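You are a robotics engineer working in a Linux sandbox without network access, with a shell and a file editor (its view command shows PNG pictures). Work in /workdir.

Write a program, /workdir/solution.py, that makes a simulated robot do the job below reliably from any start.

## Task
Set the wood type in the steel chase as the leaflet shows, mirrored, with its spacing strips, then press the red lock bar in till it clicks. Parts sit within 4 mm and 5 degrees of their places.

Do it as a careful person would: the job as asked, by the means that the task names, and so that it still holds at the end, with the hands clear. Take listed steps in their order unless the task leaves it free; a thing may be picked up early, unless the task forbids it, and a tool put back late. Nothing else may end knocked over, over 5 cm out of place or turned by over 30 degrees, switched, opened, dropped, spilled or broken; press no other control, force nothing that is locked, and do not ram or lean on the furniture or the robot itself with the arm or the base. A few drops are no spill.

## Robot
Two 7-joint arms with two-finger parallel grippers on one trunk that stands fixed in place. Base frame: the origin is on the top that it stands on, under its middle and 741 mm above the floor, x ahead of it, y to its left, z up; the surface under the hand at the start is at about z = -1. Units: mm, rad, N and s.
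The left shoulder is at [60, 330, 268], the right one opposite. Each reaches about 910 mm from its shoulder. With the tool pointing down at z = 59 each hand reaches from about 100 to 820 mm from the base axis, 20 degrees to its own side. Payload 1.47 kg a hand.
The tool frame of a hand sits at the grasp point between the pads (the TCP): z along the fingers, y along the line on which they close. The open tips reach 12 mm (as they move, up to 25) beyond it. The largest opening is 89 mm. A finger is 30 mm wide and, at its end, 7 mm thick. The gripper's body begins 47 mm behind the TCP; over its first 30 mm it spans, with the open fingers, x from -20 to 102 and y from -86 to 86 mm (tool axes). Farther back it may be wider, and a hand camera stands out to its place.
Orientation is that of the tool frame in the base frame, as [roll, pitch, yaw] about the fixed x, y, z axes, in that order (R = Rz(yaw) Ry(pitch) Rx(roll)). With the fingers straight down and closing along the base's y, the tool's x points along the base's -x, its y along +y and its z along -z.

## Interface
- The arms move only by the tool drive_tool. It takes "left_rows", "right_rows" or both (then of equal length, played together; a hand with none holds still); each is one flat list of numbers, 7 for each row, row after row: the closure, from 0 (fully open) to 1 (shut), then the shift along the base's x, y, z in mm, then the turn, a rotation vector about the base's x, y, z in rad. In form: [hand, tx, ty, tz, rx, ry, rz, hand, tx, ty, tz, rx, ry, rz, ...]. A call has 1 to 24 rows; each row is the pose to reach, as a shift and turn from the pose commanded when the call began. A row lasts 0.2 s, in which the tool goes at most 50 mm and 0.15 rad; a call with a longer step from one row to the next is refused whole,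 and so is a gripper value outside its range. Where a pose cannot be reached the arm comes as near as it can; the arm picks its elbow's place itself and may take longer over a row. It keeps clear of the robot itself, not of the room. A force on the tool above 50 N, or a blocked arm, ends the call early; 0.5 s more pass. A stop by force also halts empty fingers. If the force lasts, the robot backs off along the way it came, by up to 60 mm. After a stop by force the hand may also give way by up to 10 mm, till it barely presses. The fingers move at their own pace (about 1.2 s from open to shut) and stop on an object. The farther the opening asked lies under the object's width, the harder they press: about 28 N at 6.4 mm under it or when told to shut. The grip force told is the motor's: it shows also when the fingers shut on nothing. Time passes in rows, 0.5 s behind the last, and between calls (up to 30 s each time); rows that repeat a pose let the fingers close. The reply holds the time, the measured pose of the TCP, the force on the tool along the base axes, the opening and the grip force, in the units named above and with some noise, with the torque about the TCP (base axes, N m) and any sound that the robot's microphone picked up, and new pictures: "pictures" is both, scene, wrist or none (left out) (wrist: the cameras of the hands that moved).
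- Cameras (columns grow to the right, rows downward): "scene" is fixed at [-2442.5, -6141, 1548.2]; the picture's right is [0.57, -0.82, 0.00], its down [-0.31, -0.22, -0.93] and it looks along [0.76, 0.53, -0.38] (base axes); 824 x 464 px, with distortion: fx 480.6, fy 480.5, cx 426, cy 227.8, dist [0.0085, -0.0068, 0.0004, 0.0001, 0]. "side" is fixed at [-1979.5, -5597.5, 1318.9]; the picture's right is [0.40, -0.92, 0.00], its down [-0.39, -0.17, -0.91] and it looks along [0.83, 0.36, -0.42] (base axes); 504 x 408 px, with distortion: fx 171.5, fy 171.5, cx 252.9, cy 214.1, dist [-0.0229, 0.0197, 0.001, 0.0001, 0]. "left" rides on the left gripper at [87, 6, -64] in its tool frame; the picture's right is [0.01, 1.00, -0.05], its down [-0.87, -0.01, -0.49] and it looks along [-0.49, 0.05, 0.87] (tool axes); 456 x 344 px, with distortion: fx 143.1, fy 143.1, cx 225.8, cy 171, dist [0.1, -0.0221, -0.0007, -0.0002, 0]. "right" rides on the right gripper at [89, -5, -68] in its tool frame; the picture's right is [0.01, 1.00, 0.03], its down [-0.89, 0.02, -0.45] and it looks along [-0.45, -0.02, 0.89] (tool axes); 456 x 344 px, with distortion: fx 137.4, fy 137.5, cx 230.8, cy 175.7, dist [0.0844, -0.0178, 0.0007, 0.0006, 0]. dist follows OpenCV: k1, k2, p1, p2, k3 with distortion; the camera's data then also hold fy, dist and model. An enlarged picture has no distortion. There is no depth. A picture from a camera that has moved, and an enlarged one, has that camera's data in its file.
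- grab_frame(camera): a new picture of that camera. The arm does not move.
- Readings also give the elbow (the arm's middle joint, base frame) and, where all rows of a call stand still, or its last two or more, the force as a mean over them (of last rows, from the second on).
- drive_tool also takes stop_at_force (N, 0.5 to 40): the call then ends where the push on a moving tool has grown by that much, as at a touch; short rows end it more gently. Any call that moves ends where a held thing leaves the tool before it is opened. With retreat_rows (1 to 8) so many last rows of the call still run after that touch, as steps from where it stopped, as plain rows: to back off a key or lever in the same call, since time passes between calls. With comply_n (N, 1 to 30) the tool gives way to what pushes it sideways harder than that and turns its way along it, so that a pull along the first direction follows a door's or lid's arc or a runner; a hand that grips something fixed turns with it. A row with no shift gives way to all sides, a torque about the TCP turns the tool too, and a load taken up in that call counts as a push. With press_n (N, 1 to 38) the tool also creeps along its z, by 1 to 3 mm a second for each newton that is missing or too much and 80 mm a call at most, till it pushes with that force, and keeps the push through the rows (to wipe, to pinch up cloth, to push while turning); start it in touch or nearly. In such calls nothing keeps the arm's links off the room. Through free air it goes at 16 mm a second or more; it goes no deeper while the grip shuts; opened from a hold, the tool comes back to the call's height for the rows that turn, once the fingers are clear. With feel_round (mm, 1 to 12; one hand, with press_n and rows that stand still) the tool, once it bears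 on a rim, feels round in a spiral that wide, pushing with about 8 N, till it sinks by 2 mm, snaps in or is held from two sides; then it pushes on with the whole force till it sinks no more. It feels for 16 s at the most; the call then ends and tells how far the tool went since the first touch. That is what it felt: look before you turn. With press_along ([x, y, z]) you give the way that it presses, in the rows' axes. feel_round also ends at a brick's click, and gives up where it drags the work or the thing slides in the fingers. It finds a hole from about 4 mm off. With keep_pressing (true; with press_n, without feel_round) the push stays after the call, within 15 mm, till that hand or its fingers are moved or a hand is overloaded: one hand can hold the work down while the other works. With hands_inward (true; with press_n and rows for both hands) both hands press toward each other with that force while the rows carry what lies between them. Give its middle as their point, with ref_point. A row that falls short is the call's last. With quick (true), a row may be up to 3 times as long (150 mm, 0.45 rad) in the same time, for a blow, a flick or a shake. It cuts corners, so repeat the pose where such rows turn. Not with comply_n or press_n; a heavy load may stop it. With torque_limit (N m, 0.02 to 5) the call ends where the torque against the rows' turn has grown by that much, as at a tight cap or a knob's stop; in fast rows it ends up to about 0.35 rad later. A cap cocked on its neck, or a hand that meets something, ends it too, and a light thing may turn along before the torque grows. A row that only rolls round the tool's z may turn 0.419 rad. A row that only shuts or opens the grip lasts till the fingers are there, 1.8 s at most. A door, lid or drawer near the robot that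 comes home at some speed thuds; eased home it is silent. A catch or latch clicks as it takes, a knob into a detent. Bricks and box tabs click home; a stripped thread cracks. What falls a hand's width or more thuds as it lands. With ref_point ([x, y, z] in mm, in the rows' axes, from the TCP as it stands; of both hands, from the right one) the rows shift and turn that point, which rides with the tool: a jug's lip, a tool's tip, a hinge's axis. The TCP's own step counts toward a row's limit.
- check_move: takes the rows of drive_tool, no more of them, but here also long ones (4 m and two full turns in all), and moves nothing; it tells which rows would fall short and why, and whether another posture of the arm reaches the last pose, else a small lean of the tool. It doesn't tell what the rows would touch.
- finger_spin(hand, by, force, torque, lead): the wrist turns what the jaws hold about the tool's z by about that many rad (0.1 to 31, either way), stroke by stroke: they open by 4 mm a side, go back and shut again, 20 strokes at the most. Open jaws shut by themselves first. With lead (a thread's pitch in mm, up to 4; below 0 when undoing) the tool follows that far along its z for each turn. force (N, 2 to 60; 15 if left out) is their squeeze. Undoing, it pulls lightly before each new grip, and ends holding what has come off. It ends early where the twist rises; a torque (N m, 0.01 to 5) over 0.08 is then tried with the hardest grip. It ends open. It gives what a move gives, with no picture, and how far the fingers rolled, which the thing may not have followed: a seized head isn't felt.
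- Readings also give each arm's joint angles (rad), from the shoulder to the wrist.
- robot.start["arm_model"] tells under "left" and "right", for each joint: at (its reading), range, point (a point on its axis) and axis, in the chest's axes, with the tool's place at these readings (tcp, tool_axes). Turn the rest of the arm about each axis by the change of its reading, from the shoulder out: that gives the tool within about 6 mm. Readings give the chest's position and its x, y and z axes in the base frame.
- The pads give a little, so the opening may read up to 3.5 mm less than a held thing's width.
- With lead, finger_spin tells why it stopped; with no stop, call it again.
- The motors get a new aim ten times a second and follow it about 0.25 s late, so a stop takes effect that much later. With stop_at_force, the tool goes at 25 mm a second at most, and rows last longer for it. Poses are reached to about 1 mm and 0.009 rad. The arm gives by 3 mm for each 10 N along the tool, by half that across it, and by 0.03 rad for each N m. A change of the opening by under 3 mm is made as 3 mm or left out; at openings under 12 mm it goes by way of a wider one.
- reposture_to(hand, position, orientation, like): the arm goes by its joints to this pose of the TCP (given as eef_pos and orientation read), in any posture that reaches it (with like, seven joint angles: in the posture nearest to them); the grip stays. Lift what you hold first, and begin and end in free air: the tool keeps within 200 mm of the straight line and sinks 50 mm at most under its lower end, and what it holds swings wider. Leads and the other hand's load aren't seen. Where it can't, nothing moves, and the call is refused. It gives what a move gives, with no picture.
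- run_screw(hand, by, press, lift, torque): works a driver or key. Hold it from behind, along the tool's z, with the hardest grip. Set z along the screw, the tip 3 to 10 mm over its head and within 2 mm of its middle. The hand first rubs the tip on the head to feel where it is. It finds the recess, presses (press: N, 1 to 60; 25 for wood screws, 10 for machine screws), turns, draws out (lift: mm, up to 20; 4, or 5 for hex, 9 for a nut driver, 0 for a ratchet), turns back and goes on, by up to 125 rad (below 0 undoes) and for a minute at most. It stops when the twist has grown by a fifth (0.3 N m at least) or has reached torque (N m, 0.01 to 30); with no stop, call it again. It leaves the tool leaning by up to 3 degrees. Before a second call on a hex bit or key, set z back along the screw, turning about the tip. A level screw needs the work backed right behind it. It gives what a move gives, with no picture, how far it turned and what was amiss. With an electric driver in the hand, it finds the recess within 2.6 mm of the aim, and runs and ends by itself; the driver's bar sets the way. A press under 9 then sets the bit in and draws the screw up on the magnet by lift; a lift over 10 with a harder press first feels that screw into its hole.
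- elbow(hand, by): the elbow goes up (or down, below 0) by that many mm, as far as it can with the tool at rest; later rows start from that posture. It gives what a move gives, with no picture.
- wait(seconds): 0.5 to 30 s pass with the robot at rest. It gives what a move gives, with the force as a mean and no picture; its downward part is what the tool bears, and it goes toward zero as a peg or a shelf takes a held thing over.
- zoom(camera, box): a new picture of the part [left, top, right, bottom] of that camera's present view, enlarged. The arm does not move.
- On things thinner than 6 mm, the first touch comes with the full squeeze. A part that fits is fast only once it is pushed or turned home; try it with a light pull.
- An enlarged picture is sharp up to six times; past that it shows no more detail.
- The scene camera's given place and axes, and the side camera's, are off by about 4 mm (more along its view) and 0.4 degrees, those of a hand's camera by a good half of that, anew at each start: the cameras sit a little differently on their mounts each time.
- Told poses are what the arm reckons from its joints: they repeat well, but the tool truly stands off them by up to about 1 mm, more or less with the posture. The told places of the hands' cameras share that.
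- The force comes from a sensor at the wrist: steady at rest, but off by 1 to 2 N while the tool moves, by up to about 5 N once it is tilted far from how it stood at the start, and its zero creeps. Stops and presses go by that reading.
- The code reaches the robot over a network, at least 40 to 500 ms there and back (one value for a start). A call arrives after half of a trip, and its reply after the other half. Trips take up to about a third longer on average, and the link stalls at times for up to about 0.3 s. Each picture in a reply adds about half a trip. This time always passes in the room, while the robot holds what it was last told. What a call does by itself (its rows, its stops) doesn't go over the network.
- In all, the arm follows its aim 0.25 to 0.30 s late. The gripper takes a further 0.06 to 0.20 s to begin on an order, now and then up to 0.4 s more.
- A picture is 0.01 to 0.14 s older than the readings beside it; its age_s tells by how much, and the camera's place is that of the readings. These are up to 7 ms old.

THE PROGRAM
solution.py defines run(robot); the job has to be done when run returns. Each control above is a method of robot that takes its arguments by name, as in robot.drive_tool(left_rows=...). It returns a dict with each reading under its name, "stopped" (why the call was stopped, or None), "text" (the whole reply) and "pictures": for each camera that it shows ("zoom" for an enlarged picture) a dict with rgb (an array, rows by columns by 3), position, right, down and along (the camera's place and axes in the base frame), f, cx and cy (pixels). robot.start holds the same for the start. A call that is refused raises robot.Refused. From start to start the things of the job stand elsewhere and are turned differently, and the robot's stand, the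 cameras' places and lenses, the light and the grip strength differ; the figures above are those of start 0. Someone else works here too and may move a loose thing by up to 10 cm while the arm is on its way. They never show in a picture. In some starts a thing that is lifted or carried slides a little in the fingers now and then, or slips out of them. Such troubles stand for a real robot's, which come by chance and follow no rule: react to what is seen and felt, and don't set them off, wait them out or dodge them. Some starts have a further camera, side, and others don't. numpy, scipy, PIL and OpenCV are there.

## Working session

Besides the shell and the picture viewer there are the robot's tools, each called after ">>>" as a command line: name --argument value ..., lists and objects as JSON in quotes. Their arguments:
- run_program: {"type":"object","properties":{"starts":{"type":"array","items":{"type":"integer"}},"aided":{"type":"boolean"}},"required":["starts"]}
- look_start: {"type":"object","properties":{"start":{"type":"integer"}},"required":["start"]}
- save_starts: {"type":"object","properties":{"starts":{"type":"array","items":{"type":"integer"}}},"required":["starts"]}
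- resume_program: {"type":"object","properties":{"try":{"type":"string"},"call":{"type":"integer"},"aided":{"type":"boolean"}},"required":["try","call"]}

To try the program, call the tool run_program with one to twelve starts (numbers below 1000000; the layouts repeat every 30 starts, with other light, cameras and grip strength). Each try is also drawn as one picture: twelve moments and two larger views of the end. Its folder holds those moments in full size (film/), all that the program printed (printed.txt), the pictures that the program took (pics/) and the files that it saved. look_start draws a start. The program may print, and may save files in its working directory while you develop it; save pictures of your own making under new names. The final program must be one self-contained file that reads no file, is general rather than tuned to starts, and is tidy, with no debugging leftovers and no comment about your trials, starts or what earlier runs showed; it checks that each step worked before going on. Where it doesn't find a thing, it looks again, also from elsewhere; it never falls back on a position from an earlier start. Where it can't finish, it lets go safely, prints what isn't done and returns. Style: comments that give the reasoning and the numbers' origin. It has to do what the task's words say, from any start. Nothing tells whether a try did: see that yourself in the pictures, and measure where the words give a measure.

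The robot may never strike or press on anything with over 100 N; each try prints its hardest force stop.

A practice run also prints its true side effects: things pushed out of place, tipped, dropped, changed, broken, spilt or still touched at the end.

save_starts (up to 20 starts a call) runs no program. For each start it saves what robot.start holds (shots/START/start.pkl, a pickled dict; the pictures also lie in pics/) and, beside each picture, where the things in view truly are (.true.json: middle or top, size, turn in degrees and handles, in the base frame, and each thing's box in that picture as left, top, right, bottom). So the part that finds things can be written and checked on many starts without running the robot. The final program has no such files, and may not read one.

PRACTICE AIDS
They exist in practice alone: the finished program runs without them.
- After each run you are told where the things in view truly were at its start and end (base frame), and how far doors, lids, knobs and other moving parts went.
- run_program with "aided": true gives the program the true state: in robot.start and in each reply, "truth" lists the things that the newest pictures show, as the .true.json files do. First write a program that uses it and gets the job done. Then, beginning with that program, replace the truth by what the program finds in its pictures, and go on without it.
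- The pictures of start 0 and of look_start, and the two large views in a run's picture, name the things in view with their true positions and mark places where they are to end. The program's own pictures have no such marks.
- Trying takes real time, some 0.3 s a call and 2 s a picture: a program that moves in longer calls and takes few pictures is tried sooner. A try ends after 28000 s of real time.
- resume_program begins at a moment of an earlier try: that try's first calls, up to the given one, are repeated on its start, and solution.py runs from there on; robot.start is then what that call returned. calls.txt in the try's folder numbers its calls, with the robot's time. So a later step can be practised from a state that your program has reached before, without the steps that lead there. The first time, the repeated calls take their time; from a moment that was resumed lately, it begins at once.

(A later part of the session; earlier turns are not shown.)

>>> run_program --starts '[12,15,16,17,18,19,34,23]' --aided true

```text
start 12: the program ran to its end; ended at 1301 s after 751 calls; force stops 0; side effects: none; picture: runs/021_start12/film.png
truly, at the start (base frame, mm): steel chase middle [274.0, -132.0, 7.0], turned -70.0 degrees; green spacing strip middle [305.0, 372.0, 5.0], turned -162.0 degrees; brown spacing strip middle [375.0, 175.0, 5.0], turned -151.0 degrees; brown spacing strip middle [478.0, -344.0, 5.0], turned 128.0 degrees; wood letter r middle [344.0, 414.0, 11.0], turned 32.0 degrees; wood letter y middle [422.0, 67.0, 11.0], turned 20.0 degrees; wood letter e middle [310.0, 62.0, 11.0], turned -17.0 degrees; wood letter e middle [492.0, -462.0, 11.0], turned 42.0 degrees; wood letter k middle [434.0, -76.0, 11.0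], turned -97.0 degrees; lock bar middle [407.0, -480.0, 10.0], turned -91.0 degrees; wood letter t middle [381.0, -346.0, 11.0], turned -85.0 degrees; leaflet middle [622.0, 5.0, 132.0], turned -87.0 degrees; wood letter a middle [295.0, -354.0, 11.0], turned -33.0 degrees; proof pad middle [664.0, -538.0, 5.0], turned -29.0 degrees; red poster ink tin middle [636.0, 290.0, 29.0], turned -134.0 degrees
truly, at the end (base frame, mm): steel chase middle [275.0, -132.0, 7.0], turned -70.0 degrees; green spacing strip middle [248.0, -57.0, 9.0], turned 110.0 degrees; brown spacing strip middle [281.0, -141.0, 9.0], turned 110.0 degrees; brown spacing strip middle [339.0, -120.0, 9.0], turned 110.0 degrees; wood letter c middle [332.0, -192.0, 15.0], turned -70.0 degrees; wood letter u middle [322.0, -164.0, 15.0], turned -70.0 degrees; wood letter r middle [311.0, -134.0, 15.0], turned -70.0 degrees; wood letter r middle [300.0, -104.0, 15.0], turned -70.0 degrees; wood letter y middle [289.0, -72.0, 15.0], turned -70.0 degrees; wood letter w middle [270.0, -205.0, 15.0], turned -71.0 degrees; wood letter e middle [251.0, -149.0, 15.0], turned -71.0 degrees; wood letter e middle [259.0, -172.0, 15.0], turned -71.0 degrees; wood letter k middle [241.0, -122.0, 15.0], turned -70.0 degrees; star block middle [230.0, -91.0, 15.0], turned -70.0 degrees; lock bar middle [219.0, -163.0, 14.0], turned -71.0 degrees
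spikes {0: 0, 4: 0, 20: 0}
The forme is set, and the lock bar has clicked.
R: DROP Y. DROP U. DROP C. DROP star. DROP K. DROP E. DROP W. right arm has no clear way.
set 14 real 1389 cpu 90

start 15: the program ran to its end; ended at 1015 s after 616 calls; force stops 0; side effects: none; picture: runs/021_start15/film.png
truly, at the start (base frame, mm): steel chase middle [337.0, -155.0, 4.0], turned -47.0 degrees; green spacing strip middle [668.0, -380.0, 2.0], turned -148.0 degrees; brown spacing strip middle [-65.0, 141.0, 2.0], turned -10.0 degrees; brown spacing strip middle [149.0, 142.0, 2.0], turned -42.0 degrees; wood letter c middle [505.0, -111.0, 8.0], turned -17.0 degrees; wood letter u middle [117.0, -79.0, 8.0], turned -80.0 degrees; wood letter r middle [277.0, 85.0, 8.0], turned 74.0 degrees; wood letter r middle [168.0, -349.0, 8.0], turned -37.0 degrees; wood letter y middle [218.0, -272.0, 8.0], turned 52.0 degrees; wood letter w middle [36.0, -81.0, 8.0], turned -141.0 degrees; wood letter e middle [108.0, -196.0, 8.0], turned -6.0 degrees; wood letter e middle [117.0, 66.0, 8.0], turned -105.0 degrees; wood letter k middle [593.0, -390.0, 8.0], turned 125.0 degrees; star block middle [261.0, 4.0, 8.0], turned -152.0 degrees; lock bar middle [496.0, -516.0, 7.0], turned -107.0 degrees; leaflet middle [509.0, 124.0, 129.0], turned -47.0 degrees
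truly, at the end (base frame, mm): steel chase middle [337.0, -155.0, 4.0], turned -47.0 degrees; green spacing strip middle [283.0, -97.0, 6.0], turned 133.0 degrees; brown spacing strip middle [-65.0, 141.0, 2.0], turned -10.0 degrees; brown spacing strip middle [522.0, -197.0, 6.0], turned 45.0 degrees; wood letter c middle [505.0, -111.0, 8.0], turned -17.0 degrees; wood letter u middle [117.0, -79.0, 8.0], turned -80.0 degrees; wood letter r middle [277.0, 85.0, 8.0], turned 74.0 degrees; wood letter r middle [168.0, -349.0, 8.0], turned -37.0 degrees; wood letter y middle [218.0, -272.0, 8.0], turned 52.0 degrees; wood letter w middle [36.0, -81.0, 8.0], turned -141.0 degrees; wood letter e middle [108.0, -196.0, 8.0], turned -6.0 degrees; wood letter e middle [117.0, 66.0, 8.0], turned -105.0 degrees; wood letter k middle [593.0, -390.0, 8.0], turned 125.0 degrees; star block middle [261.0, 4.0, 8.0], turned -152.0 degrees; lock bar middle [496.0, -516.0, 7.0], turned -107.0 degrees
spikes {0: 0, 4: 0, 20: 0}
Giving up: the brown strip could not be set. Still to do: set the brow
R: DROP green. DROP brown. brown strip sought.x3 fingers missed brown strip. brown strip sought.x2 fingers missed brown strip. brown strip sought.x2 fingers missed brown strip. brown strip sought.x2 fingers missed brown strip. brown strip sought.x2
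set 1 real 1102 cpu 101

start 16: the program ran to its end; ended at 1402 s after 785 calls; force stops 0; side effects: none; picture: runs/021_start16/film.png
truly, at the start (base frame, mm): steel chase middle [282.0, -99.0, 1.0], turned -107.0 degrees; green spacing strip middle [330.0, -601.0, -1.0], turned 62.0 degrees; brown spacing strip middle [336.0, 188.0, -1.0], turned -128.0 degrees; brown spacing strip middle [193.0, 241.0, -1.0], turned 1.0 degrees; wood letter c middle [124.0, 127.0, 5.0], turned 128.0 degrees; wood letter u middle [289.0, -432.0, 5.0], turned -35.0 degrees; wood letter r middle [442.0, -82.0, 5.0], turned 93.0 degrees; wood letter r middle [453.0, 128.0, 5.0], turned -172.0 degrees; wood letter y middle [371.0, 308.0, 5.0], turned -70.0 degrees; wood letter w middle [513.0, 178.0, 5.0], turned 150.0 degrees; wood letter e middle [399.0, -422.0, 5.0], turned 36.0 degrees; wood letter e middle [48.0, -189.0, 5.0], turned -60.0 degrees; wood letter k middle [139.0, -219.0, 5.0], turned 109.0 degrees; star block middle [457.0, 342.0, 5.0], turned -161.0 degrees; lock bar middle [90.0, -443.0, 3.0], turned -15.0 degrees; leaflet middle [603.0, -175.0, 126.0], turned -99.0 degrees
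truly, at the end (base frame, mm): steel chase middle [282.0, -98.0, 1.0], turned -107.0 degrees; green spacing strip middle [305.0, -22.0, 3.0], turned -107.0 degrees; brown spacing strip middle [340.0, -128.0, 3.0], turned -107.0 degrees; brown spacing strip middle [281.0, -109.0, 3.0], turned 73.0 degrees; wood letter c middle [292.0, -179.0, 9.0], turned -107.0 degrees; wood letter u middle [300.0, -152.0, 9.0], turned -107.0 degrees; wood letter r middle [319.0, -92.0, 9.0], turned -107.0 degrees; wood letter r middle [310.0, -122.0, 9.0], turned -107.0 degrees; wood letter y middle [329.0, -59.0, 9.0], turned -107.0 degrees; wood letter w middle [235.0, -153.0, 9.0], turned -107.0 degrees; wood letter e middle [245.0, -121.0, 9.0], turned -107.0 degrees; wood letter e middle [252.0, -98.0, 9.0], turned -107.0 degrees; wood letter k middle [261.0, -70.0, 9.0], turned -107.0 degrees; star block middle [271.0, -39.0, 9.0], turned 73.0 degrees; lock bar middle [219.0, -89.0, 8.0], turned -108.0 degrees
spikes {0: 0, 4: 0, 20: 0}
The forme is set, and the lock bar has clicked.
R: DROP brown. DROP R.x2 right arm has no clear way. DROP C. right arm has no clear way.x2 left arm has no clear way. DROP K. E lies otherwise than it seemed. DROP W.
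set 14 real 1467 cpu 99

start 17: the program ran to its end; ended at 1199 s after 713 calls; force stops 0; side effects: none; picture: runs/021_start17/film.png
truly, at the start (base frame, mm): steel chase middle [309.0, 5.0, 3.0], turned 168.0 degrees; green spacing strip middle [390.0, -196.0, 1.0], turned -17.0 degrees; brown spacing strip middle [450.0, 303.0, 1.0], turned 6.0 degrees; brown spacing strip middle [346.0, 202.0, 1.0], turned -35.0 degrees; wood letter c middle [338.0, 411.0, 7.0], turned -139.0 degrees; wood letter u middle [253.0, 424.0, 7.0], turned -81.0 degrees; wood letter r middle [319.0, -148.0, 7.0], turned -179.0 degrees; wood letter r middle [481.0, 105.0, 7.0], turned -123.0 degrees; wood letter y middle [496.0, 202.0, 7.0], turned 53.0 degrees; wood letter w middle [239.0, 307.0, 7.0], turned 136.0 degrees; wood letter e middle [316.0, 321.0, 7.0], turned 102.0 degrees; star block middle [378.0, -318.0, 7.0], turned -126.0 degrees; lock bar middle [248.0, -347.0, 6.0], turned -22.0 degrees; leaflet middle [619.0, -25.0, 128.0], turned -97.0 degrees; wood letter a middle [233.0, -111.0, 7.0], turned -93.0 degrees; wood letter t middle [279.0, -213.0, 7.0], turned -105.0 degrees
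truly, at the end (base frame, mm): steel chase middle [309.0, 5.0, 3.0], turned 168.0 degrees; green spacing strip middle [387.0, -11.0, 5.0], turned -12.0 degrees; brown spacing strip middle [299.0, 4.0, 5.0], turned -12.0 degrees; brown spacing strip middle [286.0, -56.0, 5.0], turned 168.0 degrees; wood letter c middle [229.0, -13.0, 11.0], turned 168.0 degrees; wood letter u middle [257.0, -19.0, 11.0], turned 168.0 degrees; wood letter r middle [319.0, -32.0, 11.0], turned 168.0 degrees; wood letter r middle [288.0, -25.0, 11.0], turned 168.0 degrees; wood letter y middle [352.0, -39.0, 11.0], turned 168.0 degrees; wood letter w middle [248.0, 47.0, 11.0], turned 168.0 degrees; wood letter e middle [306.0, 34.0, 11.0], turned 168.0 degrees; wood letter e middle [283.0, 39.0, 11.0], turned 168.0 degrees; wood letter k middle [335.0, 28.0, 11.0], turned 168.0 degrees; star block middle [367.0, 22.0, 11.0], turned -12.0 degrees; lock bar middle [312.0, 68.0, 10.0], turned 168.0 degrees
spikes {0: 0, 4: 0, 20: 0}
The forme is set, and the lock bar has clicked.
R: DROP green. DROP brown. Y slipped. star slipped. DROP E. left arm has no clear way.x3 lock bar slipped.
set 14 real 1327 cpu 91

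start 18: the program ran to its end; ended at 1461 s after 834 calls; force stops 2, the hardest at 50 N; side effects: none; picture: runs/021_start18/film.png
truly, at the start (base frame, mm): steel chase middle [352.0, 122.0, -1.0], turned -92.0 degrees; green spacing strip middle [430.0, 321.0, -3.0], turned -32.0 degrees; brown spacing strip middle [255.0, 382.0, -3.0], turned -102.0 degrees; brown spacing strip middle [478.0, -103.0, -3.0], turned 64.0 degrees; wood letter c middle [355.0, 331.0, 3.0], turned 49.0 degrees; wood letter u middle [313.0, 567.0, 3.0], turned 147.0 degrees; wood letter r middle [444.0, -238.0, 3.0], turned 173.0 degrees; wood letter r middle [380.0, 572.0, 3.0], turned -35.0 degrees; wood letter y middle [441.0, 466.0, 3.0], turned 11.0 degrees; wood letter w middle [503.0, 107.0, 3.0], turned 40.0 degrees; wood letter e middle [153.0, 201.0, 3.0], turned -130.0 degrees; wood letter k middle [285.0, -138.0, 3.0], turned 99.0 degrees; star block middle [202.0, -20.0, 3.0], turned 140.0 degrees; lock bar middle [306.0, -346.0, 2.0], turned 70.0 degrees; wood letter t middle [384.0, -175.0, 3.0], turned -77.0 degrees; wood letter a middle [278.0, -42.0, 3.0], turned -78.0 degrees
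truly, at the end (base frame, mm): steel chase middle [352.0, 122.0, -1.0], turned -92.0 degrees; green spacing strip middle [355.0, 202.0, 1.0], turned -92.0 degrees; brown spacing strip middle [354.0, 112.0, 1.0], turned 88.0 degrees; brown spacing strip middle [416.0, 110.0, 1.0], turned -92.0 degrees; wood letter c middle [383.0, 45.0, 7.0], turned -92.0 degrees; wood letter u middle [384.0, 76.0, 7.0], turned -92.0 degrees; wood letter r middle [386.0, 139.0, 7.0], turned -92.0 degrees; wood letter r middle [385.0, 107.0, 7.0], turned -92.0 degrees; wood letter y middle [388.0, 173.0, 7.0], turned -92.0 degrees; wood letter w middle [321.0, 56.0, 7.0], turned -92.0 degrees; wood letter e middle [323.0, 115.0, 7.0], turned -92.0 degrees; wood letter e middle [323.0, 91.0, 7.0], turned -92.0 degrees; wood letter k middle [324.0, 144.0, 7.0], turned -92.0 degrees; star block middle [326.0, 177.0, 7.0], turned 88.0 degrees; lock bar middle [289.0, 114.0, 6.0], turned -92.0 degrees
spikes {0: 1, 4: 1, 20: 0}
The forme is set, and the lock bar has clicked.
R: DROP green. DROP brown. DROP Y. DROP R. DROP U. U sought.x2 DROP E.x2 DROP lock .
set 14 real 1535 cpu 106

start 19: the program ran to its end; ended at 1396 s after 767 calls; force stops 0; side effects: none; picture: runs/021_start19/film.png
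truly, at the start (base frame, mm): steel chase middle [238.0, -144.0, -1.0], turned -102.0 degrees; green spacing strip middle [402.0, 347.0, -3.0], turned 116.0 degrees; brown spacing strip middle [357.0, 233.0, -3.0], turned 151.0 degrees; brown spacing strip middle [367.0, -416.0, -3.0], turned 155.0 degrees; wood letter c middle [287.0, -319.0, 2.0], turned -54.0 degrees; wood letter u middle [271.0, 376.0, 2.0], turned -41.0 degrees; wood letter r middle [456.0, 157.0, 2.0], turned -37.0 degrees; wood letter r middle [63.0, -421.0, 2.0], turned -119.0 degrees; wood letter y middle [231.0, -502.0, 2.0], turned -172.0 degrees; wood letter w middle [351.0, 144.0, 2.0], turned -136.0 degrees; wood letter e middle [0.0, -136.0, 2.0], turned 171.0 degrees; wood letter e middle [320.0, 22.0, 2.0], turned -71.0 degrees; wood letter k middle [281.0, 130.0, 2.0], turned -102.0 degrees; star block middle [128.0, 30.0, 2.0], turned -102.0 degrees; lock bar middle [291.0, -639.0, 1.0], turned -92.0 degrees; leaflet middle [547.0, -133.0, 123.0], turned -98.0 degrees
truly, at the end (base frame, mm): steel chase middle [238.0, -144.0, -1.0], turned -102.0 degrees; green spacing strip middle [255.0, -66.0, 1.0], turned 78.0 degrees; brown spacing strip middle [239.0, -153.0, 1.0], turned 78.0 degrees; brown spacing strip middle [299.0, -168.0, 1.0], turned 78.0 degrees; wood letter c middle [255.0, -225.0, 6.0], turned -102.0 degrees; wood letter u middle [261.0, -196.0, 6.0], turned -102.0 degrees; wood letter r middle [268.0, -165.0, 6.0], turned -102.0 degrees; wood letter r middle [275.0, -134.0, 6.0], turned -102.0 degrees; wood letter y middle [282.0, -101.0, 6.0], turned -102.0 degrees; wood letter w middle [197.0, -202.0, 6.0], turned -102.0 degrees; wood letter e middle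 [204.0, -169.0, 6.0], turned -102.0 degrees; wood letter e middle [209.0, -146.0, 6.0], turned -102.0 degrees; wood letter k middle [215.0, -117.0, 6.0], turned -102.0 degrees; star block middle [222.0, -85.0, 6.0], turned 78.0 degrees; lock bar middle [175.0, -140.0, 5.0], turned -102.0 degrees
spikes {0: 0, 4: 0, 20: 0}
The forme is set, and the lock bar has clicked.
R: DROP green. DROP brown. DROP R. DROP brown. DROP star. left arm has no clear way. DROP E.
set 14 real 1444 cpu 89

start 34: the program ran to its end; ended at 1324 s after 787 calls; force stops 0; side effects: none; picture: runs/021_start34/film.png
truly, at the start (base frame, mm): steel chase middle [235.0, -128.0, 1.0], turned -178.0 degrees; green spacing strip middle [426.0, -268.0, -1.0], turned -85.0 degrees; brown spacing strip middle [221.0, 375.0, -1.0], turned -19.0 degrees; brown spacing strip middle [452.0, 174.0, -1.0], turned 20.0 degrees; wood letter u middle [416.0, -576.0, 4.0], turned 106.0 degrees; wood letter r middle [319.0, 194.0, 4.0], turned -92.0 degrees; wood letter r middle [297.0, -438.0, 4.0], turned 60.0 degrees; wood letter y middle [404.0, 79.0, 4.0], turned -89.0 degrees; wood letter e middle [223.0, 37.0, 4.0], turned 38.0 degrees; wood letter k middle [409.0, -60.0, 4.0], turned -103.0 degrees; lock bar middle [528.0, -511.0, 3.0], turned 85.0 degrees; leaflet middle [615.0, -80.0, 125.0], turned -87.0 degrees; red poster ink tin middle [604.0, 249.0, 23.0], turned -72.0 degrees; wood letter a middle [296.0, -283.0, 4.0], turned -92.0 degrees; wood letter t middle [400.0, -340.0, 4.0], turned -101.0 degrees; navy poster ink tin middle [595.0, 391.0, 23.0], turned -41.0 degrees
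truly, at the end (base frame, mm): steel chase middle [235.0, -128.0, 1.0], turned -178.0 degrees; green spacing strip middle [315.0, -126.0, 3.0], turned 2.0 degrees; brown spacing strip middle [226.0, -131.0, 3.0], turned 2.0 degrees; brown spacing strip middle [227.0, -193.0, 3.0], turned 2.0 degrees; wood letter c middle [162.0, -164.0, 8.0], turned -178.0 degrees; wood letter u middle [191.0, -163.0, 8.0], turned -178.0 degrees; wood letter r middle [222.0, -162.0, 8.0], turned -178.0 degrees; wood letter r middle [254.0, -161.0, 8.0], turned -178.0 degrees; wood letter y middle [288.0, -160.0, 8.0], turned -178.0 degrees; wood letter w middle [167.0, -102.0, 8.0], turned -179.0 degrees; wood letter e middle [202.0, -100.0, 8.0], turned -179.0 degrees; wood letter e middle [226.0, -100.0, 8.0], turned -178.0 degrees; wood letter k middle [255.0, -99.0, 8.0], turned -178.0 degrees; star block middle [288.0, -98.0, 8.0], turned 2.0 degrees; lock bar middle [223.0, -66.0, 7.0], turned -178.0 degrees
spikes {0: 0, 4: 0, 20: 0}
The forme is set, and the lock bar has clicked.
R: DROP brown. DROP Y. DROP U. DROP brown. DROP E. E sought. fingers missed E. E sought.x2 W caught on something. lock bar lies otherwise than it seemed.x2
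set 14 real 1408 cpu 104

start 23: the program ran to its end; ended at 1504 s after 917 calls; force stops 1, the hardest at 50 N; side effects: none; picture: runs/021_start23/film.png
truly, at the start (base frame, mm): steel chase middle [350.0, -210.0, 4.0], turned 6.0 degrees; green spacing strip middle [423.0, 162.0, 2.0], turned 124.0 degrees; brown spacing strip middle [252.0, 24.0, 2.0], turned -69.0 degrees; wood letter c middle [629.0, -471.0, 8.0], turned -11.0 degrees; wood letter u middle [298.0, 47.0, 8.0], turned -71.0 degrees; wood letter r middle [307.0, 319.0, 8.0], turned 39.0 degrees; wood letter y middle [414.0, -527.0, 8.0], turned -133.0 degrees; wood letter w middle [438.0, -11.0, 8.0], turned 6.0 degrees; wood letter e middle [419.0, -354.0, 8.0], turned 96.0 degrees; wood letter e middle [459.0, -458.0, 8.0], turned -63.0 degrees; star block middle [372.0, 4.0, 8.0], turned 86.0 degrees; lock bar middle [330.0, -695.0, 7.0], turned 172.0 degrees; wood letter t middle [379.0, -453.0, 8.0], turned -69.0 degrees; leaflet middle [613.0, -189.0, 129.0], turned -85.0 degrees; wood letter a middle [320.0, -400.0, 8.0], turned -68.0 degrees; red poster ink tin middle [672.0, 206.0, 26.0], turned -114.0 degrees
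truly, at the end (base frame, mm): steel chase middle [350.0, -210.0, 4.0], turned 6.0 degrees; green spacing strip middle [271.0, -218.0, 6.0], turned -174.0 degrees; brown spacing strip middle [353.0, -145.0, 6.0], turned -174.0 degrees; brown spacing strip middle [359.0, -206.0, 6.0], turned 6.0 degrees; wood letter c middle [422.0, -169.0, 12.0], turned 6.0 degrees; wood letter u middle [392.0, -172.0, 12.0], turned 6.0 degrees; wood letter r middle [329.0, -178.0, 12.0], turned 6.0 degrees; wood letter r middle [361.0, -175.0, 12.0], turned 6.0 degrees; wood letter y middle [295.0, -182.0, 12.0], turned 6.0 degrees; wood letter w middle [421.0, -232.0, 12.0], turned 6.0 degrees; wood letter e middle [361.0, -237.0, 12.0], turned 6.0 degrees; wood letter e middle [386.0, -235.0, 12.0], turned 6.0 degrees; wood letter k middle [332.0, -240.0, 12.0], turned 6.0 degrees; star block middle [300.0, -244.0, 12.0], turned 6.0 degrees; lock bar middle [367.0, -271.0, 11.0], turned 6.0 degrees
spikes {0: 0, 4: 0, 20: 0}
The forme is set, and the lock bar has clicked.
R: green strip slipped. brown strip lies otherwise than it seemed. DROP Y. DROP R. R sought.x2 DROP U. DROP C. DROP brown. DROP star. DROP E.x2 DROP W. W sought. W lies otherwise than it seemed. DROP lock .
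set 14 real 1661 cpu 126
```

```bash
cd /workdir; grep -n "DROP" runs/021_start15/log.txt | head -4 | cut -c1-150; grep -h -B4 -A2 "passed its limit" runs/021_start{18,23}/log.txt | cut -c1-200 | head -40
```

```text
226:[249   412] DROP green strip forme [ 436.11 -166.97   41.84] [ 0.  0. 57.]
228:[250   413] PRINT Trying again: DROP green.
276:[293   483] DROP brown strip forme [322.18 -89.93  41.98] [   -1.     2. -2057.]
278:[294   484] PRINT Trying again: DROP brown.
[103   183]   . drive l 1 [350.8 125.6  22.5] F [-0.1 -0.2  0.1] gap 0.0 
[104   185]   . drive l 17 [350.6 125.3  19.5] F [ 0.2 -0.5  0.3] gap 0.0 stopped in row 8: the force
[105   186]   . drive l 1 [349.7 124.5  24.3] F [-0.1 -0.3  0. ] gap 0.0 
[106   187]   . drive l 2 [351.2 118.1  22.1] F [ 0.  -0.2  0.1] gap 0.0 
[107   190]   . drive l 17 [351.4 118.6  19.6] F [ 0.4 -0.6  0.1] gap 0.0 stopped in row 8: the force on the tool passed its limit at 50 N (the readings are from after the stop)
[107   190] SPIKE 0 stopped in row 8 (left hand): the force on the tool passed its limit at 50 N (the readings are from after the stop); the commanded pose is now the measured one 1, the hardest at 50
[108   190]   . drive l 1 [351.1 118.6  24.5] F [ 0.1 -0.5 -0.1] gap 0.0 
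[109   191]   . drive l 1 [348.8 120.   23.1] F [ 0.1 -0.2  0.4] gap 0.0 
--
[172   287]   . drive l 2 [354.7 126.5  22.7] F [-0.2 -0.3  0.3] gap 3.5 
[173   290]   . drive l 17 [355. 126.  20.] F [-0.3 -0.3  0.5] gap 3.5 stopped in row 9: the force
[174   291]   . drive l 1 [354.9 126.   25.3] F [-0.4 -0.4 -0.1] gap 3.5 
[175   292]   . drive l 2 [349.3 125.1  22.4] F [-0.2 -0.3 -0.3] gap 3.5 
[176   294]   . drive l 17 [349.9 124.8  19.8] F [ 0.3 -0.6  0.5] gap 3.5 stopped in row 9: the force on the tool passed its limit at 50 N (the readings are from after the stop)
[176   294] SPIKE 4 stopped in row 9 (left hand): the force on the tool passed its limit at 50 N (the readings are from after the stop); the commanded pose is now the measured one 2, the hardest at 50
[177   295]   . drive l 1 [349.2 125.3  24.5] F [-0.3 -0.3 -0.1] gap 3.5 
[178   296]   . drive l 2 [351.9 122.3  70.4] F [-0.1 -0.5  0. ] gap 3.5 
--
[901  1475]    . repos r 0 [ 367.4 -276.6   80.4] F [ 0.3 -0.1 -1.3] gap 12.0 
[902  1475]  sight r chase [ 349.69 -209.94   -3.53] [-3. -2. 96.] score 0.92 weak 0.92 seen 0.82 err [-0.33  0.08  0.47] -0.5deg tilt 0 
[903  1475]  held lock bar tips [ 0.34 -4.29 16.28] axis [-43.53  -4.42] yaw -4 score 0.86 weak 0.72 seen 0.62 err [-1.29  0.43 -1.32] -0.4deg tilt 1
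[904  1480]    . drive r 24 [ 367.4 -274.7   44.5] F [-0.2 -0.5  0.9] gap 12.0 
[905  1482]    . drive r 2 [ 367.8 -274.7   45.5] F [ 0.3 -0.2  0.3] gap 18.4 stopped in row 2: the force on the tool passed its limit at 50 N (the readings are from after the stop)
[906  1484]    . drive r 5 [ 368.5 -274.3   87.6] F [ 0.3 -0.4 -0.1] gap 18.4 
[907  1484] sight r chase [ 349.65 -209.88   -3.56] [-6. -1. 99.] score 0.91 weak 0.89 seen 0.83 err [-0.36  0.17  0.44] -0.3deg tilt 0 
```

```bash
cd /workdir; n=$(grep "DROP brown strip" runs/021_start15/log.txt | head -1 | sed -E 's/\[ *([0-9]+).*/\1/'); W=190 dev/lg 021_start15 $n $((n+95)) | grep -v -E "recognised|TROUBLE" | head -70
```

```text
[293 483] . drive r 2 [321.3 -90.2 69.5] F [-0.4 0.1 0. ] gap 32.0 
[293 483] DROP brown strip forme [322.18 -89.93 41.98] [-1. 2. -2057.]
[294 484] . drive r 2 [321.8 -90.7 94.4] F [0.3 -0.4 -0.1] gap 32.0 
[294 484] PRINT Trying again: DROP brown.
[294 484] search brown strip 
[294 484] inspect brown strip 
[303 494] inspected brown strip True [321.23 -104.05 16.39] [1402. 759. 954.] lean 1.52 score 0.73 ev 90 seen 1.00 err [-6.43 -11.78 -1.29] 0.2deg tilt 88
[303 494] pick brown strip
[303 494] grip right tilt 1.57 width 12.0 gap 25.0 [0. 0. 13.]
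[304 498] . drive r 2 [321.9 -90.7 165.9] F [-0.1 -0.4 0.1] gap 24.8 
[306 501] sight r brown strip [321.01 -105.36 16.08] [1403. 758. 952.] score 0.87 weak 0.87 seen 0.76 err [-6.66 -13.1 -1.59] 0.1deg tilt 88 MISFIT [-57.44 -43.63 16.11 -69.43 86.79]
[307 506] . drive r 19 [325. -107.3 46.4] F [-0.3 -0.5 0.2] gap 24.8 
[308 508] . drive r 2 [325. -107.3 46.3] F [-0.4 -0.3 0.3] gap 11.9 
[309 508] held brown strip tips [-0.05 5.46 6.28] axis [-151.07 -988.52] yaw -151 score 0.82 weak 0.82 seen 0.41 err [-6.96 -13.29 -1.98] -0.2deg tilt 88
[310 510] . drive r 5 [324.1 -105. 88.6] F [-0.3 -0.5 0. ] gap 11.9 
[310 510] set_aside right
[313 513] held brown strip tips [0. 5.73 5.87] axis [-136.04 -990.7 ] yaw -136 score 0.86 weak 0.86 seen 0.34 err [-10.77 -11.8 -1.23] -0.6deg tilt 53
[314 517] . drive r 18 [514.1 -184.6 32.6] F [-0.3 -0.8 0.1] gap 11.9 
[315 519] . drive r 2 [514.2 -184.9 32.6] F [-0.1 -0.9 0.2] gap 24.1 
[316 520] . drive r 5 [506.1 -171.8 74.6] F [-0.3 -0.5 -0.1] gap 24.1 
[316 520] pick brown strip
[316 520] grip right tilt 0.0 width 20 gap 33 [0 0 3]
[319 525] . drive r 2 [524.5 -199.8 66. ] F [-0.2 -0.3 0. ] gap 33.3 
[320 525] search brown strip 
[320 525] inspect brown strip 
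[329 536] inspected brown strip True [543.08 -196.17 6.24] [-1482. -615. 615.] lean 1.57 score 0.81 ev 129 seen 0.95 err [0.83 1.07 0.02] 0.1deg tilt 90
[329 536] PRINT Trying again: the brown strip had to be looked for.
[329 536] pick brown strip
[329 536] grip right tilt 1.57 width 12.0 gap 25.0 [0. 0. 13.]
[330 540] . drive r 2 [524.8 -199.9 166.5] F [-0.3 -0.2 0. ] gap 25.2 
[332 543] sight r brown strip [542.67 -196.69 5.72] [-1482. -616. 615.] score 0.97 weak 0.96 seen 0.76 err [0.42 0.55 -0.28] 0.1deg tilt 90 
[333 548] . drive r 19 [538. -191.9 33.2] F [0. -0.4 -0.1] gap 25.2 
[334 550] . drive r 2 [538.1 -191.8 33.4] F [-0.4 -0.4 0.3] gap 11.9 
[335 550] held brown strip tips [-1.4 -6.45 6.83] axis [117.52 993.07] yaw -118 score 1.00 weak 1.00 seen 0.30 err [1.12 -0.02 -4.09] -0.0deg tilt 89
[336 551] . drive r 5 [538.6 -192.1 76.2] F [-0.4 -0.2 -0.1] gap 11.9 
[336 551] set_aside right
[339 554] held brown strip tips [-0.03 -4.14 5.46] axis [38.06 999.28] yaw -38 score 0.97 weak 0.97 seen 0.41 err [-0.58 1.73 -1.91] 1.1deg tilt 126
[340 559] . drive r 19 [536.8 -213.2 32.1] F [-0.6 -0.5 0.1] gap 11.9 
[341 560] . drive r 2 [536.8 -213.2 32. ] F [-0.6 -0.5 0.2] gap 24.1 
[342 562] . drive r 5 [547.3 -224.7 73.9] F [0. -0.4 0.4] gap 24.1 
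[342 562] pick brown strip
[342 562] grip right tilt 0.0 width 20 gap 33 [0 0 3]
[345 566] . drive r 2 [525.1 -199.7 66.5] F [0. -0.5 0.2] gap 33.3 
[346 566] search brown strip 
[346 566] inspect brown strip 
[355 576] inspected brown strip True [516.9 -191.54 6.24] [-718. 1769. -1769.] lean 1.58 score 0.82 ev 141 seen 0.99 err [0.08 0.16 -0.42] 0.2deg tilt 90
[355 576] PRINT Trying again: the brown strip had to be looked for.
[355 576] pick brown strip
[355 576] grip right tilt 1.57 width 12.0 gap 25.0 [0. 0. 13.]
[356 580] . drive r 2 [525.2 -200. 166.5] F [0.1 -0.1 0.5] gap 25.2 
[358 584] sight r brown strip [516.19 -192.15 5.77] [-718. 1769. -1768.] score 0.97 weak 0.96 seen 0.76 err [-0.63 -0.45 -0.23] 0.2deg tilt 90 
[359 589] . drive r 19 [520.5 -196.7 33.4] F [-0.1 -0.2 0.5] gap 25.2 
[360 591] . drive r 2 [520.5 -196.7 33.5] F [0. -0.2 0.4] gap 11.9 
[361 591] held brown strip tips [0.2 -2.9 6.15] axis [24.79 999.69] yaw 25 score 1.00 weak 1.00 seen 0.30 err [-0.5 -0.43 -0.31] -0.0deg tilt 90
[362 592] . drive r 5 [520.4 -196.9 75.1] F [-0.4 -0.3 0. ] gap 11.9 
[362 592] set_aside right
[365 596] held brown strip tips [0.25 -4.09 6.35] axis [8.2 999.97] yaw 8 score 1.00 weak 1.00 seen 0.30 err [0.19 -0.83 -1.91] 0.4deg tilt 53
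[366 600] . drive r 17 [512.9 -188.1 31.9] F [-0.1 -0.4 0. ] gap 11.9 
[367 602] . drive r 2 [512.9 -187.9 32. ] F [-0.2 -0.6 -0.1] gap 24.1 
[368 603] . drive r 5 [502.2 -177.1 74.2] F [-0.2 -0.7 -0.5] gap 24.1 
[368 603] pick brown strip
[368 603] grip right tilt 0.0 width 20 gap 33 [0 0 3]
[371 608] . drive r 2 [524.9 -199.6 66.3] F [-0.3 -0.4 0. ] gap 33.3 
[372 608] search brown strip 
[372 608] inspect brown strip 
[381 618] inspected brown strip True [524.07 -197.54 6.24] [1483. 611. 611.] lean 1.57 score 0.81 ev 128 seen 0.88 err [0.3 0.21 -0.28] -0.2deg tilt 90
[381 618] PRINT Trying again: the brown strip had to be looked for.
[381 618] pick brown strip
[381 618] grip right tilt 1.57 width 12.0 gap 25.0 [0. 0. 13.]
[382 622] . drive r 2 [525.1 -199.8 166.1] F [0.2 -0.3 0.3] gap 25.2 
```

```bash
cd /workdir; for s in 34 18 23; do echo == $s; grep -E "DROP |PRINT|inspected" runs/021_start$s/log.txt | grep -v "PRINT.*DROP" | sed -E 's/ +/ /g; s/\[ /[/g' | grep -B2 -A1 -E "PRINT" | cut -c1-175 | head -36; done
```

```text
== 34
[572 927] inspected E True [442.9 -128.17 4.94] [2212. -21. 2212.] lean 1.61 score 0.83 ev 124 seen 0.72 err [-0.61 -0.38 0.05] 163.6deg tilt 90
[598 972] inspected E True [461.41 -125.61 4.94] [2221. 1. -2221.] lean 1.59 score 0.96 ev 152 seen 0.45 err [-0.09 0.37 -0.35] 22.2deg tilt 90
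[598 972] PRINT Trying again: the E had to be looked for.
[605 992] PRINT Trying again: the fingers missed the E.
[617 1004] inspected E False [487.09 -205.64 4.94] [26. -1571. 26.] lean 1.57 score 0.88 ev 174 seen 0.99 err [-0.4 -0.02 -0.07] 73.6deg tilt 90
[631 1031] inspected E True [487.27 -205.72 4.74] [2205. 37. -2205.] lean 1.58 score 0.87 ev 158 seen 0.83 err [-0.23 -0.1 -0.4 ] -71.8deg tilt 90
[631 1031] PRINT Trying again: the E had to be looked for.
[654 1078] inspected E True [487.22 -205.62 4.74] [21. -1571. 21.] lean 1.59 score 0.99 ev 162 seen 0.45 err [-0.28 0.08 -0.34] -176.4deg tilt 90
[654 1078] PRINT Trying again: the E had to be looked for.
[738 1240] PRINT Trying again: the W caught on something.
[759 1268] PRINT Trying again: the lock bar lies otherwise than it seemed.
[761 1272] PRINT Trying again: the lock bar lies otherwise than it seemed.
== 18
[466 785] inspected U True [332.86 -219.92 14.24] [-2906. -1193. 0.] lean 3.13 score 1.00 ev 177 seen 0.44 err [19.86 -785.92 -0.64] -102.4deg tilt 0
[480 808] inspected U True [269.8 -227.77 14.24] [-1113. 2938. -0.] lean 3.12 score 0.99 ev 172 seen 0.44 err [-0.2 0.23 -0.79] 179.5deg tilt 180
[480 808] PRINT Trying again: the U had to be looked for.
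[514 874] inspected U True [265.7 -215.73 5.44] [1759. -730. 1759.] lean 1.60 score 0.94 ev 142 seen 0.44 err [-0.18 0.12 -0.06] 33.4deg tilt 90
[514 874] PRINT Trying again: the U had to be looked for.
[662 1153] DROP E forme [371.22 161.77 37.46] [6. -3. 2813.]
== 23
[232 375] PRINT Trying again: the green strip slipped out of the fingers.
[241 385] inspected green strip True [339.52 -160.5 9.74] [82. -101. 1438.] lean 0.12 score 0.95 ev 189 seen 1.00 err [-0.6 -0.21 0.7 ] -0.5deg tilt 7
[270 433] PRINT Trying again: the brown strip lies otherwise than it seemed.
[322 522] DROP Y forme [446.89 -240.27 42.65] [-0. -0. 1171.]
--
[367 589] inspected R True [377.07 -205.6 23.59] [-2156. -2285. 0.] lean 3.14 score 0.99 ev 176 seen 0.41 err [-0.93 0.4 -0.64] -179.7deg tilt 180
[397 638] inspected R True [293.51 -43.62 12.54] [626. 1479. -626.] lean 1.63 score 0.86 ev 120 seen 0.41 err [0.52 -0.87 0.81] -163.7deg tilt 90
[397 638] PRINT Trying again: the R had to be looked for.
[410 655] inspected R True [308.78 -58.98 12.54] [-1764. 725. 1764.] lean 1.58 score 0.79 ev 148 seen 1.00 err [-0.4 0.11 0.33] -48.9deg tilt 90
[410 655] PRINT Trying again: the R had to be looked for.
[468 756] DROP U forme [293.71 -161.39 42.49] [-2. -2. 830.]
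--
[786 1273] inspected W True [374.14 34.16 19.54] [-3142. -13. 0.] lean 3.13 score 1.00 ev 190 seen 0.38 err [-0.86 0.16 -0.75] -179.5deg tilt 180
[820 1327] inspected W True [382.71 -9.59 17.54] [727. -1762. -1762.] lean 1.57 score 0.95 ev 156 seen 0.38 err [-0.4 -0.44 0.27] 179.9deg tilt 90
[820 1327] PRINT Trying again: the W had to be looked for.
[836 1364] PRINT Trying again: the W lies otherwise than it seemed.
[883 1445] DROP lock bar forme [394.77 -235.21 42.92] [-6. -5. -1001.]
```

```bash
cd /workdir; W=175 dev/lg 021_start34 572 680 | grep -v -E "recognised|TROUBLE|search|inspect |park| 2 \[" | head -70
```

```text
[572 927] inspected E True [442.9 -128.17 4.94] [2212. -21. 2212.] lean 1.61 score 0.83 ev 124 seen 0.72 err [-0.61 -0.38 0.05] 163.6deg tilt 90
[572 927] pick E
[572 927] grip left tilt 1.57 width 23.0 gap 36.0 [0 0 6]
[575 934] sight l E [443.33 -128.41 5.37] [2212. -21. 2212.] score 1.00 weak 1.00 seen 0.45 err [-0.17 -0.63 0.37] -29.5deg tilt 90 
[576 939] . drive l 19 [454.7 -128.2 24.4] F [-0.3 0.1 0.8] gap 36.0 
[578 942] held E tips [-5.81 -0.54 11.56] axis [-999.97 -8.11] yaw 1000 score 1.00 weak 1.00 seen 0.34 err [-0.4 -0.65 0.28] 160.8deg tilt 90
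[579 943] . drive l 5 [455.2 -128.7 66.4] F [-0.1 0.2 0.6] gap 23.2 
[579 943] set_aside left
[581 948] held E tips [-5.52 -0.9 11.62] axis [-999.87 -16.23] yaw 1000 score 1.00 weak 1.00 seen 0.34 err [-0.01 0.18 0.99] -133.4deg tilt 90
[582 953] . drive l 18 [450.4 -125.3 25.1] F [0. -0.2 0.9] gap 23.2 
[584 956] . drive l 5 [449.8 -124.7 67.2] F [-0.2 0.1 0.5] gap 35.3 
[584 956] pick E
[584 956] grip left tilt 0.75 width 42.0 gap 55.0 [0 0 6]
[598 972] inspected E True [461.41 -125.61 4.94] [2221. 1. -2221.] lean 1.59 score 0.96 ev 152 seen 0.45 err [-0.09 0.37 -0.35] 22.2deg tilt 90
[598 972] PRINT Trying again: the E had to be looked for.
[598 972] pick E
[598 972] grip left tilt 0.75 width 42.0 gap 55.0 [0 0 6]
[601 982] sight l E [461.41 -125.61 4.94] [2221. 1. -2221.] score 0.00 weak 0.00 seen 0.29 err [-26.09 80.37 -0.06] 156.1deg tilt 90 
[602 988] . drive l 23 [428.2 -125.9 21.7] F [-0.5 -0.2 0.7] gap 55.3 
[605 992] . drive l 6 [409.5 -125.6 63.2] F [-0.3 0. 1. ] gap 55.3 
[605 992] PRINT Trying again: the fingers missed the E.
[605 992] pick E
[605 992] grip left tilt 0.75 width 42.0 gap 55.0 [0 0 6]
[617 1004] inspected E False [487.09 -205.64 4.94] [26. -1571. 26.] lean 1.57 score 0.88 ev 174 seen 0.99 err [-0.4 -0.02 -0.07] 73.6deg tilt 90
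[631 1031] inspected E True [487.27 -205.72 4.74] [2205. 37. -2205.] lean 1.58 score 0.87 ev 158 seen 0.83 err [-0.23 -0.1 -0.4 ] -71.8deg tilt 90
[631 1031] PRINT Trying again: the E had to be looked for.
[631 1031] pick E
[631 1031] grip left tilt 0.75 width 42.0 gap 55.0 [0 0 6]
[654 1078] inspected E True [487.22 -205.62 4.74] [21. -1571. 21.] lean 1.59 score 0.99 ev 162 seen 0.45 err [-0.28 0.08 -0.34] -176.4deg tilt 90
[654 1078] PRINT Trying again: the E had to be looked for.
[654 1078] pick E
[654 1078] grip left tilt 0.75 width 42.0 gap 55.0 [0 0 6]
[662 1098] sight l E [487.22 -205.62 4.94] [21. -1571. 21.] score 1.00 weak 1.00 seen 0.29 err [-0.28 0.08 -0.06] -22.5deg tilt 90 
[663 1104] . drive l 23 [453.6 -206.3 21.3] F [0.1 -0.2 1.3] gap 55.3 
[665 1106] held E tips [-0.34 0.04 16.54] axis [-683.45 0.88] yaw 1 score 1.00 weak 1.00 seen 0.22 err [-0.05 0.23 0.59] -152.7deg tilt 90
[666 1108] . drive l 6 [434.8 -207.1 63.4] F [0.3 -0.1 0.9] gap 41.9 
[666 1108] set_aside left
[672 1118] held E tips [-0.62 -0.23 16.22] axis [-685.31 1.04] yaw 1 score 0.92 weak 0.85 seen 0.35 err [-0.29 0.69 0.75] 0.0deg tilt 0
[673 1123] . drive l 18 [424.9 -184.7 27.1] F [0.5 0. 0.5] gap 41.9 
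[675 1126] . drive l 5 [424.9 -166.9 69.2] F [0.5 0. 0.8] gap 54.0 
[675 1126] pick E
[675 1126] grip left tilt 0.0 width 42 gap 55 [4.5 0. 13.5]
[679 1131] sight l E [425.13 -200.55 -6.74] [0. -0. 1571.] score 1.00 weak 1.00 seen 1.00 err [0.12 0.44 0.76] 0.0deg tilt 0 
[680 1136] . drive l 19 [424.8 -195.8 30.9] F [0.4 0.1 1.2] gap 54.0 
```

```bash
cd /workdir; W=175 dev/lg 021_start34 730 768 | grep -v -E "recognised|TROUBLE|search|inspect |park| 2 \[" | head -40; W=175 dev/lg 021_start23 264 274 | head
```

```text
[731 1226] held W tips [-0.14 -0.1 13.78] axis [10.44 -0.59] yaw 2 score 0.97 weak 0.96 seen 0.87 err [-0.59 0.07 0.43] -0.3deg tilt 0
[732 1228] . drive r 5 [149.8 175.3 71.9] F [-0.4 0.5 -0.5] gap 41.9 
[732 1228] set_in right W
[735 1233] sight r chase [233.68 -127.51 -5.84] [8. 5. -3134.] score 0.84 weak 0.00 seen 0.44 err [-1.36 0.46 1.16] -1.5deg tilt 0 
[736 1233] held W tips [0.08 0.23 13.91] axis [16.18 -1.3 ] yaw 4 score 0.92 weak 0.38 seen 0.93 err [0.57 0.17 0.1 ] -0.5deg tilt 0
[737 1238] . drive r 23 [167.7 -96.8 44.5] F [-0.6 0. -0.6] gap 41.9 stopped in row 21: the force
[738 1240] . drive r 4 [167.4 -97.5 73.8] F [-0.6 -0.3 -1. ] gap 41.9 
[738 1240] PRINT Trying again: the W caught on something.
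[738 1240] set_in right W
[740 1241] sight r chase [233.77 -127.69 -5.88] [9. 5. -3133.] score 0.83 weak 0.00 seen 0.43 err [-1.27 0.28 1.12] -1.5deg tilt 0 
[741 1241] held W tips [-0.04 -0.01 13.49] axis [-48.14 -9.27] yaw -2 score 0.95 weak 0.92 seen 0.93 err [0.7 -0.19 -0.37] -0.0deg tilt 4
[742 1247] . drive r 23 [166.5 -101.3 35.9] F [1. 0.2 -0.5] gap 41.9 
[744 1250] . drive r 5 [164.9 -101.2 78.3] F [-0.2 0.2 -0.1] gap 48.8 
[745 1250] sight r chase [234.42 -127.94 -6.28] [13. 7. -3130.] score 0.83 weak 0.28 seen 0.63 err [-0.65 0.03 0.72] -1.4deg tilt 0 
[746 1250] sight r W [166.82 -100.4 -2.2 ] [-1. 0. 3135.] score 0.99 weak 0.99 seen 1.00 err [-0.19 0.6 1.3 ] -0.4deg tilt 0 MISFIT [1.25 -0.32 0.52 -1.01 0.5 ]
[746 1250] review
[755 1259] REVIEWED g+0.5-0.3 b-0.3-0.7 Y+0.2-0.6 R+0.2-0.3 R+0.2+0.0 U+0.3+0.0 C+0.2+0.4 b+0.4-0.2 s+0.7-0.7 K+0.8-0.5 E+0.9-0.1 E+1.5-0.2 W+1.9-0.8
[755 1259] pick lock bar
[755 1259] grip right tilt 0.0 width 12 gap 20 [0 -4 15]
[759 1268] sight r lock bar [528.4 -510.68 -7.11] [0. 0. -1657.] score 0.80 weak 0.39 seen 0.93 err [0.4 0.31 0.39] -179.9deg tilt 0 
[759 1268] PRINT Trying again: the lock bar lies otherwise than it seemed.
[759 1268] pick lock bar
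[759 1268] grip right tilt 0.0 width 12 gap 20 [0 -4 15]
[761 1272] sight r lock bar [528.25 -510.81 -7.34] [-1. 1. 1484.] score 0.90 weak 0.72 seen 0.86 err [0.25 0.21 0.16] 0.0deg tilt 0 
[761 1272] PRINT Trying again: the lock bar lies otherwise than it seemed.
[761 1272] pick lock bar
[761 1272] grip right tilt 0.0 width 12 gap 20 [0 -4 15]
[763 1277] sight r lock bar [528.25 -510.95 -7.51] [1. -1. 1485.] score 0.83 weak 0.50 seen 0.87 err [0.25 0.03 -0.01] 0.1deg tilt 0 
[764 1282] . drive r 19 [532.5 -511.2 32.3] F [-0.1 0. -0.3] gap 20.0 
[766 1284] held lock bar tips [0.67 -4.32 15.48] axis [-32.77 1.06] yaw 7 score 0.76 weak 0.53 seen 0.60 err [0.11 -0.15 -0.62] -0.1deg tilt 0
[767 1285] . drive r 5 [532.6 -511.3 74.6] F [-0.5 0.5 -1.8] gap 12.1 
[767 1285] set_in right lock bar
[264 428] . drive l 3 [292.1 -215. 82.8] F [0.2 0.2 -0.2] gap 0.0 
[265 428] sight l chase [350.41 -210.44 -3.18] [-0. -0. 100.] score 1.00 weak 1.00 seen 1.00 err [0.41 -0.44 0.82] -0.3deg tilt 0 
[266 428] sight l green strip [270.49 -217.21 0.74] [1. -0. 1669.] score 0.98 weak 0.80 seen 0.80 err [-0.5 0.79 0.74] -0.4deg tilt 0 MISFIT [-0.19 1.21 -0.08 -0.07 0.04]
[266 428] pick brown strip
[266 428] grip left tilt 0.0 width 20 gap 33 [0 0 3]
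[269 433] . drive l 2 [249.7 20.1 66.4] F [0. 0.1 0.3] gap 32.9 
[270 433] sight l brown strip [251.75 24.88 -3.57] [-1. 1. 1940.] score 1.00 weak 1.00 seen 0.93 err [-0.26 0.88 0.43] 0.1deg tilt 0 
[270 433] TROUBLE pick the brown strip lies otherwise than it seemed
[270 433] PRINT Trying again: the brown strip lies otherwise than it seemed.
[270 433] pick brown strip
```

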